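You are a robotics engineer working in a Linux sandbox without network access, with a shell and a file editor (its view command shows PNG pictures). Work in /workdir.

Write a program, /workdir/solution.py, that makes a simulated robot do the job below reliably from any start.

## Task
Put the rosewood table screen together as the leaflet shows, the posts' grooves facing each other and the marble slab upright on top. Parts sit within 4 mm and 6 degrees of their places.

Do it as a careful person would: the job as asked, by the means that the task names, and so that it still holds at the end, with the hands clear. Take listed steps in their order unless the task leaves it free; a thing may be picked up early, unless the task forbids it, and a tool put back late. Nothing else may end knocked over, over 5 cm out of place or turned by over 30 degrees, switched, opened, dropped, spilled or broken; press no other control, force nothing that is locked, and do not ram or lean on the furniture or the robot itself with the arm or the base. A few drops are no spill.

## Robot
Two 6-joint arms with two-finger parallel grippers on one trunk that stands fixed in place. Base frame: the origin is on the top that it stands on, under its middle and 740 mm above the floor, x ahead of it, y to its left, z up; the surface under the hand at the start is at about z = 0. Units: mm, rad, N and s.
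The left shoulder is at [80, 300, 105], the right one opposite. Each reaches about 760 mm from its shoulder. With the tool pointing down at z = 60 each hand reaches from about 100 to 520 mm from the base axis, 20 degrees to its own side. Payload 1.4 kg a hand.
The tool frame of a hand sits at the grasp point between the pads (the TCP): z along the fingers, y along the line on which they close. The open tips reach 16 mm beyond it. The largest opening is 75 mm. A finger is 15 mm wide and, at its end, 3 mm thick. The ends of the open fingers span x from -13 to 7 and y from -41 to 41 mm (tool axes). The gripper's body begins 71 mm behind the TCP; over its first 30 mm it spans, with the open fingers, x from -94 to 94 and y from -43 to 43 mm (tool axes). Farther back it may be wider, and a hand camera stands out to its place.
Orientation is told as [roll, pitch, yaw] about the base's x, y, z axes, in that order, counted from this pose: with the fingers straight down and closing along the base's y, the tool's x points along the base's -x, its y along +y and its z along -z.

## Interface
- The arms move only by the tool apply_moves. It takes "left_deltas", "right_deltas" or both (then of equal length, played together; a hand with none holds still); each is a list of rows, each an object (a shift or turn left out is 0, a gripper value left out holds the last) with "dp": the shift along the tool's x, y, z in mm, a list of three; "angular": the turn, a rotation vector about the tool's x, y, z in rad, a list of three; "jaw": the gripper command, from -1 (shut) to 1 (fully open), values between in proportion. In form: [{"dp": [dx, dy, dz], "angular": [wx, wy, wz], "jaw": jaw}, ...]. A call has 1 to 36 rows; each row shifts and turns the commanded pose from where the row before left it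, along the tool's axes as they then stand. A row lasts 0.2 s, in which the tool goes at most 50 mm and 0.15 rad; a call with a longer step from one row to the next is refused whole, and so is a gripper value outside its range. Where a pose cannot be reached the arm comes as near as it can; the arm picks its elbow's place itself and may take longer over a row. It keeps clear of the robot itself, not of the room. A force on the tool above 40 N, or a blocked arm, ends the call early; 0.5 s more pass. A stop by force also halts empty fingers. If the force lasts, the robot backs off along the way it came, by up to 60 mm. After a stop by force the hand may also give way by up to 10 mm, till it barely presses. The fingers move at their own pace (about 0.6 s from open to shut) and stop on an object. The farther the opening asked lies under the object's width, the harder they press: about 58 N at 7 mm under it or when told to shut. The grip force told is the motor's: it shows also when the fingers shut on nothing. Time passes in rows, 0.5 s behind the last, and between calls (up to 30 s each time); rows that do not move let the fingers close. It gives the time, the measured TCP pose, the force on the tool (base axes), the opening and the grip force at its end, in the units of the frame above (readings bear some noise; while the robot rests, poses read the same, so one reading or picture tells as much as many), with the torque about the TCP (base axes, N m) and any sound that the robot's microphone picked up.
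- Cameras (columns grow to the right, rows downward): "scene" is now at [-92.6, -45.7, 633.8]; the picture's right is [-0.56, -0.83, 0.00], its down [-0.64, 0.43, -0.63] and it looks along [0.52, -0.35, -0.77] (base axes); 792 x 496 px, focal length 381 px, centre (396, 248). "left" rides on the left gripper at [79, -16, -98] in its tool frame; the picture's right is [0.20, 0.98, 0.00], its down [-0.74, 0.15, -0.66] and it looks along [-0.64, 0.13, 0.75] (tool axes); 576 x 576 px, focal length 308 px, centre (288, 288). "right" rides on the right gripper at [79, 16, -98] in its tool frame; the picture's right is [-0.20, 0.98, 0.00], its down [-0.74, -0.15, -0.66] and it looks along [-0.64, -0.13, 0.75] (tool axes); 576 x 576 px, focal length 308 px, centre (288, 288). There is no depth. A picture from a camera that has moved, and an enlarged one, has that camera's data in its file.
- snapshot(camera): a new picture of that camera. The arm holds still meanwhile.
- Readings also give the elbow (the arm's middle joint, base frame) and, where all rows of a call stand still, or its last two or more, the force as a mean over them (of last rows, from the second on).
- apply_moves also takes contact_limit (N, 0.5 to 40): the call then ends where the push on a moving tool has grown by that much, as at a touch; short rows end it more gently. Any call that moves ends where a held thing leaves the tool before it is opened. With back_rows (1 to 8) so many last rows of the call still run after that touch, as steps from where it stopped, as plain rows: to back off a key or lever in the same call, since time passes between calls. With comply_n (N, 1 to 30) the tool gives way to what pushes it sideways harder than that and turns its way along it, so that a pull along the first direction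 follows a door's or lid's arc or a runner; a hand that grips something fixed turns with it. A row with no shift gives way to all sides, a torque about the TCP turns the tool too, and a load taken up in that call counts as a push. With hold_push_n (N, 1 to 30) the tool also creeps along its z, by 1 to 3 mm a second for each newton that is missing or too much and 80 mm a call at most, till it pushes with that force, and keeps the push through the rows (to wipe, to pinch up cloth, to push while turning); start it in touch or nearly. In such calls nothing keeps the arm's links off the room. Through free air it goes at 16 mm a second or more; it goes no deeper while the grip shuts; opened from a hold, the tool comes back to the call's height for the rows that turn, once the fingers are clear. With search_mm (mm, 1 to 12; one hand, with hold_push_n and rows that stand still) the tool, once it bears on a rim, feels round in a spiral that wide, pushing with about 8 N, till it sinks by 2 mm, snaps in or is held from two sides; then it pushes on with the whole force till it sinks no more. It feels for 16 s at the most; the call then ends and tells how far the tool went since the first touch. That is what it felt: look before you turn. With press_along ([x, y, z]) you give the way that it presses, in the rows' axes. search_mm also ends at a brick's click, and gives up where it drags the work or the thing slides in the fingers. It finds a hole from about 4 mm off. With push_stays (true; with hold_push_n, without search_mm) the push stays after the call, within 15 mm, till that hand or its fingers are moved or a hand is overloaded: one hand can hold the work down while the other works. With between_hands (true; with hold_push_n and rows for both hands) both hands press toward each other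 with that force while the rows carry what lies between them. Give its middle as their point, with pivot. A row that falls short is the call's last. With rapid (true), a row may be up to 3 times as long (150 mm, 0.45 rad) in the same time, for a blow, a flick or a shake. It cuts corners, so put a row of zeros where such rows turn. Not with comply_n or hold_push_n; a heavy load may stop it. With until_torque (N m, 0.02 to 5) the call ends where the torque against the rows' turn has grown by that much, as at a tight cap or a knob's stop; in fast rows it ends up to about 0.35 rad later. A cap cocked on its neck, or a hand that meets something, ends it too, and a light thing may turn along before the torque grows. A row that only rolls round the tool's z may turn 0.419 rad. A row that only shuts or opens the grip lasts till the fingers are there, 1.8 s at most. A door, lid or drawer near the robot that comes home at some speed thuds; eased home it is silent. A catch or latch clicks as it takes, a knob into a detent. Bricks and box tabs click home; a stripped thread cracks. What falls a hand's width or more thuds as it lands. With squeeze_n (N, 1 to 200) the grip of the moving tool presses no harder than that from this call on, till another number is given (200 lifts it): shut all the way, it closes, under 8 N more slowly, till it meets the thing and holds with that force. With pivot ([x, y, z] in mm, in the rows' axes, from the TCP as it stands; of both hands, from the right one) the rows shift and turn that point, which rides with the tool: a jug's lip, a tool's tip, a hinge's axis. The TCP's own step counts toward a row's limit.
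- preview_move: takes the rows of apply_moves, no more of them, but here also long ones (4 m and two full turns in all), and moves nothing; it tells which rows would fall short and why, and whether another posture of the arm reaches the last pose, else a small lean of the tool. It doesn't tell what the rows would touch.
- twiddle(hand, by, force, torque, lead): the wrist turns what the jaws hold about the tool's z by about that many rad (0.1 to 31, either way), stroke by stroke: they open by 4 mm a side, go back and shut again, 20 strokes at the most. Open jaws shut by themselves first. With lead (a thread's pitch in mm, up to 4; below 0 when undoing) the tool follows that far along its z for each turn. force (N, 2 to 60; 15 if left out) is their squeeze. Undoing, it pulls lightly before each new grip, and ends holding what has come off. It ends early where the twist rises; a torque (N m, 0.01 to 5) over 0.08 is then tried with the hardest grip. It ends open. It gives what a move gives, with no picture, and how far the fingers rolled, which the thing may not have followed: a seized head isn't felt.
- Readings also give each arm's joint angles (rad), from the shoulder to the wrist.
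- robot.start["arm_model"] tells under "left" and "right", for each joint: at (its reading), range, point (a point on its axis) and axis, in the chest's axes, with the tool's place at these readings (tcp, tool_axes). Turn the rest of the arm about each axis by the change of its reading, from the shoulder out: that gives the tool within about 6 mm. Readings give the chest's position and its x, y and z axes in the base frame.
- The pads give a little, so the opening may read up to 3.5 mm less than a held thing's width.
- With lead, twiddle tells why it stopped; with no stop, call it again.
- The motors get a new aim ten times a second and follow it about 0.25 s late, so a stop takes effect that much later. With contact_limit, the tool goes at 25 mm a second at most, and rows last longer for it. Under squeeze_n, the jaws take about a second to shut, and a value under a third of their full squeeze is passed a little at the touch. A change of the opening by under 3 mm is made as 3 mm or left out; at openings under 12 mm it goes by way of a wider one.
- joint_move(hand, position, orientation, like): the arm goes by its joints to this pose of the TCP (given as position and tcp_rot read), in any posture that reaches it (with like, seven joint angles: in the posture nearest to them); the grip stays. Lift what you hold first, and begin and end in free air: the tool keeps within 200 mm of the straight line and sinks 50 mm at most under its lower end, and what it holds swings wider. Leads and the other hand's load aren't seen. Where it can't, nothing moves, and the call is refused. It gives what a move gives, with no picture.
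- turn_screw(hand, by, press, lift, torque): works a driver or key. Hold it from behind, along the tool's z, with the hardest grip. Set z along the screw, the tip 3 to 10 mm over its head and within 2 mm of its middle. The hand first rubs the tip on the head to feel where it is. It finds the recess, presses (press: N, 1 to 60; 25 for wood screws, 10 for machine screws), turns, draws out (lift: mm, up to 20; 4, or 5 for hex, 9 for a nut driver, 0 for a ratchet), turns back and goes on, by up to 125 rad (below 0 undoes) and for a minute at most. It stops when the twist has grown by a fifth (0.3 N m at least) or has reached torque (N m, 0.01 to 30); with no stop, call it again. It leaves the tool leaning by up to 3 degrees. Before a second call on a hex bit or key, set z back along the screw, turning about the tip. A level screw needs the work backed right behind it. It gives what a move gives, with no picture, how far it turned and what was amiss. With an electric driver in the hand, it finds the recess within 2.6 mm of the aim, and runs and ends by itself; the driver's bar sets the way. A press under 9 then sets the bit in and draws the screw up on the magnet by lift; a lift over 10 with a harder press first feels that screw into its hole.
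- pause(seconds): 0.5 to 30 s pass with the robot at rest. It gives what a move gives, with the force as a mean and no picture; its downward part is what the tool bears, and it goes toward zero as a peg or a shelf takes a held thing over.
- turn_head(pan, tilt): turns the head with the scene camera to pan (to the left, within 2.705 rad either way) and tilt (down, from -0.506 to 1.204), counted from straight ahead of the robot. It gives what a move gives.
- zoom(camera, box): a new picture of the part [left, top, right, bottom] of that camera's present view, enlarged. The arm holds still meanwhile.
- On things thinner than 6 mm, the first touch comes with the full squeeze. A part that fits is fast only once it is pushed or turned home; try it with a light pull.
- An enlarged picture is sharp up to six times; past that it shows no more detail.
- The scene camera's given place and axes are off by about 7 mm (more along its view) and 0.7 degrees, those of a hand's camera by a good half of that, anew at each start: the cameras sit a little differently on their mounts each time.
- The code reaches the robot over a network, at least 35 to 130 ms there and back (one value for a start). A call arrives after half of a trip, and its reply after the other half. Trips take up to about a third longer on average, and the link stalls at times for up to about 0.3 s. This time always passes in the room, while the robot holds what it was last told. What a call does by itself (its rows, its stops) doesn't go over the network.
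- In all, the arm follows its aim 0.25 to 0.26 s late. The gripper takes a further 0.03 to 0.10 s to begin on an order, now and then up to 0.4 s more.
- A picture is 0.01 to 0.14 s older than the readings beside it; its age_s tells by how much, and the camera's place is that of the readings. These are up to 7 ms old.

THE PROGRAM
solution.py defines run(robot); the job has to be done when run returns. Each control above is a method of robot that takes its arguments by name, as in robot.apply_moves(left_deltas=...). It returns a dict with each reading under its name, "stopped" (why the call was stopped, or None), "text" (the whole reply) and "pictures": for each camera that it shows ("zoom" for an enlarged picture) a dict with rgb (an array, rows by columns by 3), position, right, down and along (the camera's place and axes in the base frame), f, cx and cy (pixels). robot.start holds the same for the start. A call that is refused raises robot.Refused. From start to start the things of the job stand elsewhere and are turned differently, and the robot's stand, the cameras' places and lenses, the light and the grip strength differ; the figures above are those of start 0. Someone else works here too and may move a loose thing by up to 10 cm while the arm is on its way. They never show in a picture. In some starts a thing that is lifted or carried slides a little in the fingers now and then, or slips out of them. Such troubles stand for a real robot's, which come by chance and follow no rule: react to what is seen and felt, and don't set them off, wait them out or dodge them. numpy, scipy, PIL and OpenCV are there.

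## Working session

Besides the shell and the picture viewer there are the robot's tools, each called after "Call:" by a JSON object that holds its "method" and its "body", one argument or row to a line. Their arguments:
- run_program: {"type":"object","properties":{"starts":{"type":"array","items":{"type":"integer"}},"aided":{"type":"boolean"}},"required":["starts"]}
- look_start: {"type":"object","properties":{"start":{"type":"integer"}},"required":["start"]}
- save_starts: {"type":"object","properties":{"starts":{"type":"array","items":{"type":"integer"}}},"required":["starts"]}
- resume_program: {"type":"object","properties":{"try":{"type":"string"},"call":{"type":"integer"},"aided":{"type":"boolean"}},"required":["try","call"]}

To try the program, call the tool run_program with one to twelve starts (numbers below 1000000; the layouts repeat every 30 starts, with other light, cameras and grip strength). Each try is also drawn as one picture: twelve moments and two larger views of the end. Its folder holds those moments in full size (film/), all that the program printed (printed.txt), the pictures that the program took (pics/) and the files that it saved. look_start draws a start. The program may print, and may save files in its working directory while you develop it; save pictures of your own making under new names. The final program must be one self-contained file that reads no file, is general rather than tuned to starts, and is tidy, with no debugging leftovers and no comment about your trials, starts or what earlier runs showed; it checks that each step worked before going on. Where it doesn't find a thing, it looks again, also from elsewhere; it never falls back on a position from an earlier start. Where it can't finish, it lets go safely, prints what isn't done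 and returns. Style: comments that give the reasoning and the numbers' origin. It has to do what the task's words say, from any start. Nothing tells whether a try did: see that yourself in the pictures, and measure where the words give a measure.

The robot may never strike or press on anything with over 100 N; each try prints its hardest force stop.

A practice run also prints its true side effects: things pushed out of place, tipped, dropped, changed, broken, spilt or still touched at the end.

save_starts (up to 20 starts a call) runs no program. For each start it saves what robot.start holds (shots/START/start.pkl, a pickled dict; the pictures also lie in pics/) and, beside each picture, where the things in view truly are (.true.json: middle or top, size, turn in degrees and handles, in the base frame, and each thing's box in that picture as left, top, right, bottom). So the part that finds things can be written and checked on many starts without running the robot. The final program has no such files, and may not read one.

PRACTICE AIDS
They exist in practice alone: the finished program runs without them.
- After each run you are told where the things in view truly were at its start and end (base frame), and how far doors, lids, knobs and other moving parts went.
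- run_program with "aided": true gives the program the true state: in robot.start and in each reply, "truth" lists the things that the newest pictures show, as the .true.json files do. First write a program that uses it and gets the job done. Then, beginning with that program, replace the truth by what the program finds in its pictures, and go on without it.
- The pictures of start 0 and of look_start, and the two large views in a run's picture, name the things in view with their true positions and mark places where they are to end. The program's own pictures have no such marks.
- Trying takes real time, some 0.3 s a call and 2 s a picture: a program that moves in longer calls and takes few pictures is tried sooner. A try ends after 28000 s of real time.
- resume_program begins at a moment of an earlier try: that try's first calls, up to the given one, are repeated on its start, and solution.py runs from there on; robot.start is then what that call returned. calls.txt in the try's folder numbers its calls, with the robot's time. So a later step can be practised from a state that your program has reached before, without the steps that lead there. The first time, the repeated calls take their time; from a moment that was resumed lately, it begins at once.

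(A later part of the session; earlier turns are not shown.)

```bash
cd /workdir; cat src/g_plan.py
```

```text
# ---------------------------------------------------------------------------------------------
# Where an arm has room
# ---------------------------------------------------------------------------------------------

TIGHT = 2.5            # least clearance of a hand that creeps, guided by a close look
ROOMY = 18.0           # clearance on the way: a moving arm trails its aim and cuts corners
SLACK_NOW, SLACK_LATER = 0.07, 0.13    # rad to spare in the joints, now and for later steps
WALL = 3000.0
DETOURS = np.array([(0, 0, 40), (0, 0, 90), (0, 0, 150), (60, 0, 40), (-60, 0, 40), (0, 60, 40), (0, -60, 40),
                    (40, 90, 120), (40, -90, 120)])    # shifts of the hand that may lead round an obstacle


def grown(points, margin):
    """Outline from above of the points, with a margin round it."""
    angles = np.arange(16 if margin else 1) * np.pi / 8
    points = points[:, None, :2] + margin * np.c_[np.cos(angles), np.sin(angles)]
    return cv2.convexHull(points.reshape(-1, 2).astype(np.float32))[:, 0]


def prisms_of(bodies, margin=0.0):
    """Outline from above and height of each solid."""
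    solids = [apply(pose, solid) for body, pose in bodies for solid in body.solids]
    return [(grown(solid, margin), solid[:, 2].max() + margin) for solid in solids]


def bodies_of(scene, without=()):
    return [(shape_of(name), pose) for name, pose in scene.items() if name not in without]


def open_skin(side, grasp):
    return hand_skin(side, grasp.opening)


def laden_skin(side, grasp, name):
    return np.vstack([hand_skin(side, grasp.width), apply(inverse(grasp.pose), shape_of(name).skin)])


class Space:
    """Obstacles as a relief with 1 mm cells.  Nothing here overhangs, so up is always free.

    `terraces` are nested outlines with the height that is to be kept inside them; outside the
    first there is wall.  `arm` is the linkage that is to move among the obstacles.
    """

    def __init__(self, prisms, terraces=(), arm=None):
        self.prisms, self.terraces, self.arm = sorted(prisms, key=lambda prism: prism[1]), terraces, arm
        outlines = np.vstack([outline for outline, _ in terraces or prisms])
        self.origin = outlines.min(0) - 45
        self.size = (outlines.max(0) + 45 - self.origin).astype(int)
        self.reliefs = {}

    def relief(self, margin):
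        """Heights in tenths of a millimetre, grown by the margin."""
        if margin not in self.reliefs:
            heights = np.full(self.size[::-1], 10 * (WALL if self.terraces else -WALL), np.int16)
            for outline, top in self.terraces:
                cv2.fillConvexPoly(heights, (outline - self.origin).astype(np.int32), 10 * (top + margin))
            for outline, top in self.prisms:
                outline = np.round((outline - self.origin) * 8).astype(np.int32)
                cv2.fillConvexPoly(heights, outline, 10 * float(top + margin), shift=3)
                cv2.polylines(heights, [outline], True, 10 * float(top + margin), int(2 * margin), shift=3)
            self.reliefs[margin] = heights
        return self.reliefs[margin]

    def clear(self, points, margin, table=True):
        """Whether all points (along the last axis but one) keep the margin, also from the table."""
        x = np.clip(points[..., 0] + (0.5 - self.origin[0]), 0, self.size[0] - 1).astype(int)
        y = np.clip(points[..., 1] + (0.5 - self.origin[1]), 0, self.size[1] - 1).astype(int)
        heights = self.relief(margin)[y, x] / 10
        return (points[..., 2] > (np.maximum(heights, margin) if table else heights)).all(-1)

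    def tightness(self, side, grasp, hand):
        """Cost of how near the hand, shut or open, comes to anything."""
        skin = apply(hand, np.vstack([hand_skin(side, grasp.width), open_skin(side, grasp)]))
        cost = np.inf
        for margin, then in ((TIGHT, 3.0), (4.0, 1.0), (6.5, 0.0)):
            if skin[:, 2].min() < TIGHT or not self.clear(skin, margin, table=False):
                break
            cost = then
        return cost

    def fits(self, q, skin, margin, table=True, arm_margin=ROOMY):
        """Whether the arm, with these points on its tool, is in reach and clear, for each row of q."""
        # To be held back does no harm, so for a pick in a tight spot it may be risked.
        good = (slack(q) > 0.03) & ~self.arm.guarded(q, min(2 * margin - 7, 10))
        links = self.arm.links(q[good])
        arm = np.concatenate([apply(links[link], LINKS[link].skin[::3]) for link in (2, 3)], 1)
        good[good] = self.clear(apply(links[-1], skin), margin, table) & self.clear(arm, max(margin, arm_margin))
        return good

    def strain(self, hands, rise, least):
        """Cost of reaching each of these tool poses and of rising from it; infinite if impossible."""
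        spare = np.minimum(*(slack(self.arm.joints(shift(z=z) @ hands)) for z in (0, rise)))
        far = np.linalg.norm(hands[..., :2, 3] - self.arm.base[:2, 3], axis=-1)
        # Far out the arm is softer and less exact.  Keeping to one arm saves getting to know the other.
        cost = 20 * np.maximum(0.28 - spare, 0) + np.maximum(far - 420, 0) / 80 + 0.5 * (self.arm.side == 'left')
        return np.where(spare > least, cost, np.inf)

    def reach(self, grasp, poses, rise, least, margin):
        """Cost of holding a part at each of many poses; the check of the clearance is coarse."""
        hands = poses @ grasp.pose
        cost = self.strain(hands, rise, least)
        good = np.isfinite(cost)
        skin = open_skin(self.arm.side, grasp)[::17]
        good[good] = self.fits(self.arm.joints(hands[good]), skin, margin, table=False)
        return np.where(good, cost + grasp.cost, np.inf)

    def way_out(self, hand, skin):
        """Shifts to the corners of a way from a tight spot into free air, or None."""
        way = self.straight_way(hand, skin)
        if way is not None:
            return way[None]
        if self.fits(self.arm.joints(shift(z=[4]) @ hand), skin, TIGHT - 0.5)[0]:
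            for rise in (40 * UP, 64 * UP):
                way = self.straight_way(shift(*rise) @ hand, skin)
                if way is not None:
                    return np.array([rise, rise + way])
        return None

    def straight_way(self, hand, skin):
        """The shift along a short straight way into free air, or None."""
        # The fingers close along a level line, and slide off a part at right angles to it.
        level = apply(turn(Z, np.array([0, 4, 1, 3, 5, 7, 2, 6]) * np.pi / 4), np.cross(hand[None, :3, 1], UP))[:, 0]
        ways = [UP] + [unit(way + rise * UP) for rise in (1.5, 0.5, 0) for way in level]
        found = []
        for way in ways:
            steps = np.arange(1, 45)[:, None] * 4.0 * way
            q = self.arm.joints(shift(*steps.T) @ hand)
            for k in range(1, min([len(steps)] + [end for end, _ in found]), 2):
                if slack(q[k]) < 0.05 or not self.fits(q[k - 1:k + 1], skin, TIGHT - 0.5).all():
                    break
                if self.fits(q[k:k + 1], skin, ROOMY + 2)[0]:
                    found.append((k - 8, steps[k]))    # a later way has to be 30 mm shorter to win
                    break
        return found[-1][1] if found else None

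    def route(self, start, goal, skin, margin):
        """Joint angles of the corners of the shortest free way through some likely postures, or None."""
        ends = np.clip([start, goal], JOINT_LOW + 0.04, JOINT_HIGH - 0.04)    # either may be at a limit
        aside = self.arm.joints(shift(*DETOURS.T)[:, None] @ self.arm.tool(ends)).reshape(-1, 6)
        reared = [q + share * (np.r_[q[0], PARKED[1:4], q[4:]] - q) for q in ends for share in (0.35, 0.7, 1)]
        lifted = [q - [0, shoulder, elbow, 0, 0, 0] for q in ends
                  for shoulder, elbow in ((0.15, 0), (0.3, 0), (0.5, 0), (0.3, -0.1), (0.6, -0.15), (0, 0.2))]
        nodes = np.vstack([aside, reared, lifted, *(np.r_[q[0], PARKED[1:]] for q in ends)])
        nodes = np.vstack([ends, nodes[self.fits(nodes, skin, margin) & (slack(nodes) > 0.05)]])
        lengths = np.linalg.norm((nodes[:, None] - nodes) * [1, 1, 1, 0.6, 0.5, 0.3], axis=2) + 0.1

        @functools.cache
        def free(i, j):
            way = self.arm.between(nodes[i], nodes[j], 12)
            return all(self.fits(way[k::4], skin, margin, arm_margin=margin).all() for k in (2, 0, 1, 3))

        # Checking a leg is slow, so only those of the shortest way are checked, and struck out.
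        while (onward := dijkstra(lengths, indices=1, return_predecessors=True)[1])[0] >= 0:
            path = [0]
            while path[-1] != 1:
                path.append(onward[path[-1]])
            blocked = next((leg for leg in zip(path, path[1:]) if not free(*leg)), None)
            if blocked is None:
                return [*nodes[path[1:-1]], goal]
            lengths[blocked] = lengths[blocked[::-1]] = np.inf
        return None


def inside(outline, points):
    normals = (np.roll(outline, -1, 0) - outline)[:, ::-1] * [-1, 1]
    return (points[..., :2] @ normals.T >= (outline * normals).sum(1)).all(-1)


class Room:
    """What is not part of the job: the robot's fixed parts, the resting arm, other kits and walls."""

    def __init__(self, belief, parked, first_reach):
        self.belief, self.parked, self.first_reach = belief, parked, first_reach
        self.known = np.zeros((0, 3))
        self.limits = self.top = self.terraces = None

    def widen(self, scene):
        """Table and room are convex, so all is safe that lies between things known to be safe."""
        middle = np.mean([pose[:3, 3] for name, pose in scene.items() if kind_of(name) != 'leaflet'], 0)
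        for name, pose in scene.items():
            if kind_of(name) != 'leaflet':
                self.known = np.vstack([self.known, apply(pose, shape_of(name).corners)])
            elif abs(inverse(pose)[0] @ [*middle, 1]) < 340:    # not the leaflet of the next kit
                self.known = np.vstack([self.known, apply(pose, box((-210, 210), [0], [0]))])
        # The robot stands on the table, too.  The things lie well inside the table's rim.
        feet = np.clip(self.known, [30, -300, 0], [30, 300, 0])
        points = np.vstack([self.known, feet])
        self.top = grown(points, 45)
        # A robot is set up where it can turn about: its elbows stand out by 190 mm.
        turrets = np.array([arm.base[:3, 3] for arm in NOMINAL.values()])
        self.limits = grown(np.vstack([grown(points, 170), grown(self.first_reach, 30), grown(turrets, 215)]), 0)
        # Beyond this kit's place stands another: small blocks nearby, a column farther off.
        self.terraces = [(self.limits, 150.0), (grown(points, 170), 40.0), (self.top, -WALL)]

    def farther_out(self, side):
        """The resting posture, turned away from the other arm as far as the room is known to be free."""
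        best, outward = self.parked[side], np.sign(NOMINAL[side].base[1, 3])
        for yaw in np.arange(best[0] * outward + 0.1, 0.85, 0.1):
            q = np.r_[yaw * outward, best[1:]]
            if not all(inside(self.limits, apply(pose, body.corners)).all()
                       for body, pose in NOMINAL[side].bodies(q, WIDEST)):
                break
            best = q
        return best

    def spots(self, step):
        """A grid of poses on the table, within good reach of an arm."""
        places = np.mgrid[100:560:step, -640:640:step].reshape(2, -1).T
        away = np.min([np.linalg.norm(places - arm.base[:2, 3], axis=1) for arm in NOMINAL.values()], 0)
        places = places[inside(self.top, places) & (away < 440)]
        return (shift(*places.T)[:, None] @ turn(Z, np.arange(0, 360, 15) * DEG)).reshape(-1, 4, 4)

    def space(self, side, bodies):
        """The space for this arm, or for a thing on the table (side None)."""
        resting = [piece for other in SIDES if side not in (None, other)
                   for piece in self.belief.linkage(other).bodies(self.parked[other], WIDEST)]
        # The robot holds an arm back when it comes within some 28 mm of the other.
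        prisms = prisms_of(bodies + self.belief.fixed_bodies()) + prisms_of(resting, 28.0)
        return Space(prisms, self.terraces, side and self.belief.linkage(side))


# ---------------------------------------------------------------------------------------------
# Planning.  Costs are on one scale, on which an extra pick and place is ten.
# ---------------------------------------------------------------------------------------------

HOVER = 8.0            # height over the mouth of a seat at which a part is lined up
LIFT_OUT = SLOT_DEPTH + HOVER
EXTRA_MOVE = 10.0
# Degrees by which the hand may lean sideways, as the pads will square the part up: away from the
# slab, which stands right beside the panel, or toward a part at the limit of its reach.
LEANS = {'panel': (0, 5, -5, 7, -7, 9, -9)}
# Heights from which a bar may slide home by itself, as the hand cannot always follow between the posts.
# The panel always does: pushed down with a tenon beside its groove, it would wedge 16 mm above its seat.
DROPS = {'panel': range(24, 41, 4), 'rail': range(0, 37, 4)}
OUT_OF_REACH = 35.0    # a seat for which the stand will have to be dragged, with its parts in it

# One pick and place.  `hand` is the tool's pose at the pick and `goal` the part's at the end, both
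# in the base frame; the part is let go `drop` above the goal, which lies in `seat`, if in any.
# `ways` lead into free air: from the pick, from the lifted part, from the entry and from the goal.
Move = namedtuple('Move', 'name side grasp hand goal seat drop ways', defaults=[None])
NO_MOVE = (np.inf, None)


def entry_of(name, pose, seated):
    """Where a part waits before it goes down to this pose; a bracket also keeps off its post."""
    kind = kind_of(name)
    if not seated:
        return shift(z=LIFT_OUT) @ pose
    return shift(z=TRAVEL[kind] + HOVER) @ pose @ shift(x=-4.0 * (kind == 'bracket'))


def frame_of(seats):
    """The stand with parts in these seats, in its own frame."""
    return Space(prisms_of(bodies_of({'stand': np.eye(4), **{seat: SEATS[seat] for seat in seats}})))


def free_ways(*ends):
    """The ways into free air from these (space, pose of the hand, skin); None if one is blocked."""
    ways = []
    for space, hand, skin in ends:
        ways.append(space.way_out(hand, skin))
        if ways[-1] is None:
            return None
    return ways


def cheapest(options):
    """Tuples that begin with a cost: the finite ones, cheapest first."""
    return sorted((option for option in options if np.isfinite(option[0])), key=lambda option: option[0])


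class Planner:
    """Finds the next move for one state of the work.

    `scene` has the poses of all things; `standing` tells which part stands in which seat, and
    `filled` which of these seats are done (a post may stand in its mortise but face wrongly).
    A way to hold a thing is a `key`, (side, number of the grasp); `failed` lists the
< truncated lines 279-347 >
...t = self.rest_of(name, as_it_lies)
        return [(side, number) for side in SIDES for number, grasp in enumerate(GRASPS[kind_of(name)])
                if rest is not None and apply(rest @ grasp.pose, open_skin(side, grasp))[:, 2].min() > TIGHT]

    def beginnings(self, name, gone):
        """{key: rough cost} of getting a thing into the hand, at once or with a new grip."""
        costs = {key: cost for key, (cost, _) in self.picks(name, gone).items()}
        extra = EXTRA_MOVE * (2.0 if kind_of(name) == 'bracket' else 1.2)    # a standing bracket may topple
        return {**{key: extra + min(costs.values(), default=np.inf) for key in self.table_keys(name)}, **costs}

    def holds(self, seat, pose, present, stands, keys, least):
        """{key: (cost for each pose of the stand, drop)} for holding a part at a pose on the stand."""
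        kind, frame, found = kind_of(seat), frame_of(present), {}
        for side, number in keys:
            grasp, space = GRASPS[kind][number], self.space(side, self.assembly | self.gone_by(seat) | self.low)
            for drop in DROPS.get(kind, [0]) if grasp.square else ():
                end = shift(z=drop) @ pose
                tight = frame.tightness(side, grasp, end @ grasp.pose)
                if np.isfinite(tight):
                    cost = space.reach(grasp, stands @ end, TRAVEL[kind] + HOVER + 14 - drop, least, 100 * least)
                    found[side, number] = cost + tight + drop / 6, drop
                    break
        return found

    def endings(self, seat, present, stands, keys, least):
        """Options (cost for each pose of the stand, key, pose on the stand, drop) for a seat."""
        kind = kind_of(seat)
        poses = [(SEATS[seat] @ symmetry, 0.0) for symmetry in SYMMETRIES[kind]]
        if kind == 'post' and seat not in self.standing:
            # A hand that has raised a post is on its groove's side, where the other post may be.
            # The tenon is square, so the post can be set in facing away and turned afterwards.
            tops = [(side, n) for side in SIDES for n, grasp in enumerate(GRASPS[kind]) if grasp.pose[2, 3] > 105]
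            right = self.holds(seat, SEATS[seat], present, stands, tops, least)
            for wrong in SEATS[seat] @ turn(Z, np.array([90, -90, 180]) * DEG):
                twists = [cost + right[key][0] for key, (cost, _) in
                          self.holds(seat, wrong, present, stands, right, least).items()]
                if twists:
                    poses.append((wrong, EXTRA_MOVE + np.min(twists, 0)))
        return [(cost + extra, key, pose, drop) for pose, extra in poses
                for key, (cost, drop) in self.holds(seat, pose, present, stands, keys, least).items()]

    def ways_out(self, name, key):
        """The ways into free air from a pick, for the open hand and the laden one; None if blocked."""
        if (name, key) not in self.known_ways:
            side, grasp, hand = key[0], GRASPS[kind_of(name)][key[1]], self.picks(name)[key][1]
            lifted = entry_of(name, hand @ inverse(grasp.pose), name in self.standing.values()) @ grasp.pose
            self.known_ways[name, key] = free_ways(
                (self.space(side), hand, open_skin(side, grasp)),
                (self.space(side, frozenset([name])), lifted, laden_skin(side, grasp, name)))
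        return self.known_ways[name, key]

    def takeable(self, name, options, count):
        """The first few options (cost, key, ...) whose picks have a way out."""
        return itertools.islice((option for option in options if self.ways_out(name, option[1])), count)

    def first_passable(self, name, options, seat, helps=bool):
        """(cost, move) for the cheapest of the options (cost, key, goal, drop) that has free ways."""
        for cost, key, goal, drop in self.takeable(name, cheapest(options), 16):
            side, grasp, hand = key[0], GRASPS[kind_of(name)][key[1]], self.picks(name)[key][1]
            during, laden = self.space(side, frozenset([name])), laden_skin(side, grasp, name)
            after = self.room.space(side, bodies_of({**self.scene, name: goal}))
            entry = entry_of(name, goal, bool(seat)) @ grasp.pose
            ways_in = free_ways((during, entry, laden),
                                (after, shift(z=drop) @ goal @ grasp.pose, open_skin(side, grasp)))
            if ways_in:
                move = Move(name, side, grasp, hand, goal, seat, drop, self.ways_out(name, key) + ways_in)
                lifted = entry_of(name, hand @ inverse(grasp.pose), name in self.standing.values()) @ grasp.pose
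                start, end = (during.arm.joints(shift(*way[-1]) @ at) for way, at in zip(move.ways[1:3], (lifted, entry)))
                if during.route(start, end, laden[::5], 12.0) and helps(move):
                    return cost, move
        return NO_MOVE

    def is_free(self, name, poses, margin, without=frozenset()):
        """Whether the table is free for a thing at each of these poses."""
        skin = apply(poses, shape_of(name).skin[::5])
        return (self.space(None, without | {name}).clear(skin, margin, table=False)
                & inside(self.room.top, skin[:, ::5]).all(1))

    def at_table(self, name, key, poses):
        space = self.space(key[0], frozenset([name]))
        return space.reach(GRASPS[kind_of(name)][key[1]], poses, LIFT_OUT + 12, SLACK_LATER, 14.0)

    def lay(self, name, poses, then, helps=bool, as_it_lies=False):
        """(cost, move) that sets a thing down at one of the poses; `then` is what follows on each."""
        poses, then, options = poses[np.isfinite(then)], then[np.isfinite(then)], []
        keys = set(self.table_keys(name, as_it_lies))
        picks = [(cost, key) for key, (cost, _) in self.picks(name).items() if key in keys]
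        # Beside the best spot another good one is offered, as a spot may turn out to be walled in.
        random = np.random.default_rng(len(self.failed))
        for cost, key in picks if len(poses) else ():
            costs = cost + self.at_table(name, key, poses) + then
            other = (costs + random.uniform(0, 4, len(poses))).argmin()
            options += [(costs[k], key, poses[k], 0) for k in {costs.argmin(), other}]
        return self.first_passable(name, options, None, helps)

    def relay(self, name, worth, future, helps=bool, as_it_lies=False):
        """(cost, move) that sets a thing down where it can be taken with a better grip.

        `worth` tells for each key what the rest costs; `future` is the planner for that time.
        """
        wanted = cheapest((worth.get(key, np.inf), key) for key in self.table_keys(name, as_it_lies))[:12]
        if not wanted:
            return NO_MOVE
        poses = self.room.spots(30) @ self.rest_of(name, as_it_lies)
        poses = poses[self.is_free(name, poses, 25.0) & future.is_free(name, poses, 25.0)]
        then = np.min([cost + future.at_table(name, key, poses) for cost, key in wanted], 0)
        far = np.linalg.norm(poses[:, :3, 3] - self.scene[name][:3, 3], axis=1)
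        if kind_of(name) == 'bracket':    # should it topple, it has to be picked up from there
            then += sum(1.5 * ~self.is_free(name, poses, margin) for margin in (55.0, 85.0))
        return self.lay(name, poses, EXTRA_MOVE + then + far / 150, helps, as_it_lies)

    def options_for(self, seat, present):
        """Options (cost, key, goal, drop) for a seat with the stand where it is, and the best for each key."""
        stand, names = self.scene['stand'], self.parts_for(seat)
        keys = {key for name in names for key in [*self.picks(name), *self.table_keys(name)]}
        options = cheapest((cost[0], key, stand @ pose, drop) for cost, key, pose, drop in
                           self.endings(seat, present, stand[None], sorted(keys), SLACK_NOW))
        return options, {key: cost for cost, key, _, _ in reversed(options)}

    def set_in(self, name, seat, options):
        """(cost, move) that takes a part straight to a seat by one of these options."""
        picks = self.picks(name)
        return self.first_passable(name, [(picks[key][0] + cost, key, *more)
                                          for cost, key, *more in options if key in picks], seat)

    def part_move(self):
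        """The best move that brings a next part toward its seat with the stand where it is, or None."""
        tasks, seats = [], self.next_seats
        if not self.standing:
            # The bare stand is the same after half a turn; the order of its two seats matters.
            seats = [seats[self.outlook(self.scene['stand'] @ BOTH_WAYS, SLACK_NOW + 0.02).argmin()]]
        for seat in seats:
            options, worth = self.options_for(seat, [other for other in self.standing if other != seat])
            tasks += [(options[0][0], name, seat, options, worth) for name in self.parts_for(seat) if options]
        best = NO_MOVE
        for least, name, seat, options, _ in cheapest(tasks):
            if least < best[0]:
                best = min(best, self.set_in(name, seat, options), key=lambda found: found[0])
        for least, name, seat, options, worth in cheapest(tasks):
            if least + 1.5 * EXTRA_MOVE < best[0]:
                cost, move = self.relay(name, worth, self,
                                        lambda move: self.moved(name, move.goal).set_in(name, seat, options)[1])
                if cost + 0.5 * EXTRA_MOVE < best[0]:
                    return move
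        return best[1] or self.relay_toppled()

    def relay_toppled(self):
        """A move that lays a toppled bracket where it can be stood up again, or None."""
        for name in self.parts_for(self.next_seats[0]):
            if kind_of(name) == 'bracket' and self.scene[name][2, Z] < 0.5:
                return self.relay(name, dict.fromkeys(self.table_keys(name), 0.0), self, as_it_lies=True)[1]
        return None

    def outlook(self, stands, least):
        """Cost of the rest of the job for each pose of the stand."""
        total, can_go_on, present = 0, False, list(self.filled)
        for seat in self.to_fill:
            starts = [self.beginnings(name, self.gone_by(seat)) for name in self.parts_for(seat)]
            options = self.endings(seat, present, stands, sorted({key for start in starts for key in start}), least)
            # Any of the loose parts may be the one that is left for this seat.
            cost = np.mean([np.min([np.full(len(stands), OUT_OF_REACH)] + [start[key] + cost for cost, key, _, _ in options
                                                                          if key in start], 0) for start in starts], 0)
            total, present = total + cost, present + [seat]
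            can_go_on |= (cost < OUT_OF_REACH) & (seat in self.next_seats[:4 if self.standing else 1])
        return np.where(can_go_on, total, np.inf)

    def better_places(self, go_on_here):
        """Poses for the stand that are worth the move, their costs, and the things that lie there."""
        here, stands = self.scene['stand'], self.room.spots(20)
        stands = stands[self.is_free('stand', stands, 14.0, self.assembly | self.low)]
        skin = apply(stands, SHAPES['stand'].skin[::5])
        blocks = {name: ~Space(prisms_of([(shape_of(name), self.scene[name])])).clear(skin, 14.0, table=False)
                  for name in self.low}
        offsets = inverse(here) @ stands
        effort = np.linalg.norm(offsets[:, :2, 3], axis=1) / 100 + np.abs(np.arctan2(offsets[:, 1, 0], offsets[:, 0, 0]))
        costs = self.outlook(stands, SLACK_LATER) + EXTRA_MOVE * (1 + sum(blocks.values()))
        costs += effort * (4.0 if self.standing else 0.2)
        worthwhile = costs < (self.outlook(here @ BOTH_WAYS, SLACK_NOW + 0.02).min() if go_on_here else np.inf)
        order = np.argsort(costs)[:worthwhile.sum()]
        return stands[order], costs[order], [[name for name in blocks if blocks[name][k]] for k in order]

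    def lift_stand(self, goal):
        """The first move that carries the bare stand to the goal, or None."""
        goals = goal @ BOTH_WAYS
        worth = {key: self.at_table('stand', key, goals).min() for key in self.table_keys('stand')}
        return self.lay('stand', goals, np.zeros(2))[1] or self.relay(
            'stand', worth, self, lambda move: self.moved('stand', move.goal).lay('stand', goals, np.zeros(2))[1])[1]

    def drag_stand(self, goal):
        """The first of at most three moves that drag the stand with its parts to the goal, or None."""
        start, frame = self.scene['stand'], Space(prisms_of(bodies_of({seat: SEATS[seat] for seat in self.standing})))
        way = np.concatenate([start[None], straight(start, goal, 10, 0.05)])
        if not self.is_free('stand', way[2:], 4.0, self.assembly).all():
            return None
        legs = [(self.space(side, self.assembly).reach(grasp, way, 20.0, SLACK_NOW + 0.03, 8.0)
                 + frame.tightness(side, grasp, grasp.pose), side, grasp) for side in SIDES for grasp in DRAG_GRASPS]
        at, first = 0, None
        for _ in range(3):
            ends = [at + np.isinf(np.append(costs[at:], np.inf)).argmax() - 1 for costs, _, _ in legs]
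            best = max(range(len(legs)), key=lambda k: (ends[k], -legs[k][0][at:ends[k] + 1].max(initial=0)))
            if ends[best] <= at:
                return None
            at, (_, side, grasp) = ends[best], legs[best]
            first = first or Move('stand', side, grasp, start @ grasp.pose, way[at], None, 0)
            if at == len(way) - 1:
                ways = free_ways(*((state.space(first.side), state.scene['stand'] @ first.grasp.pose, open_skin(*first[1:3]))
                                   for state in (self, self.moved('stand', first.goal))))
                return ways and first._replace(ways=[ways[0], None, None, ways[1]])
        return None

    def next_move(self, may_move_stand):
        """The best move now, or None.  Once it bears a part the stand is moved only if it has to be."""
        move = self.part_move()
        if move and (self.standing or not may_move_stand):
            return move
        tried = []
        for goal, _, in_the_way in zip(*self.better_places(bool(move))):
            if len(tried) > 25:
                break
            if any(far < 25 and angle < 0.2 for far, angle in (gap(goal, other) for other in tried)):
                continue
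            tried.append(goal)
            future = self.moved('stand', goal)
            if in_the_way:
                seat = next(seat for seat in self.to_fill if kind_of(seat) == kind_of(in_the_way[0]))
                first = self.relay(in_the_way[0], future.options_for(seat, list(self.filled))[1], future)[1]
            else:
                first = self.drag_stand(goal) if self.standing else self.lift_stand(goal)
            if first and (in_the_way or future.part_move()):
                return first
        return move
```

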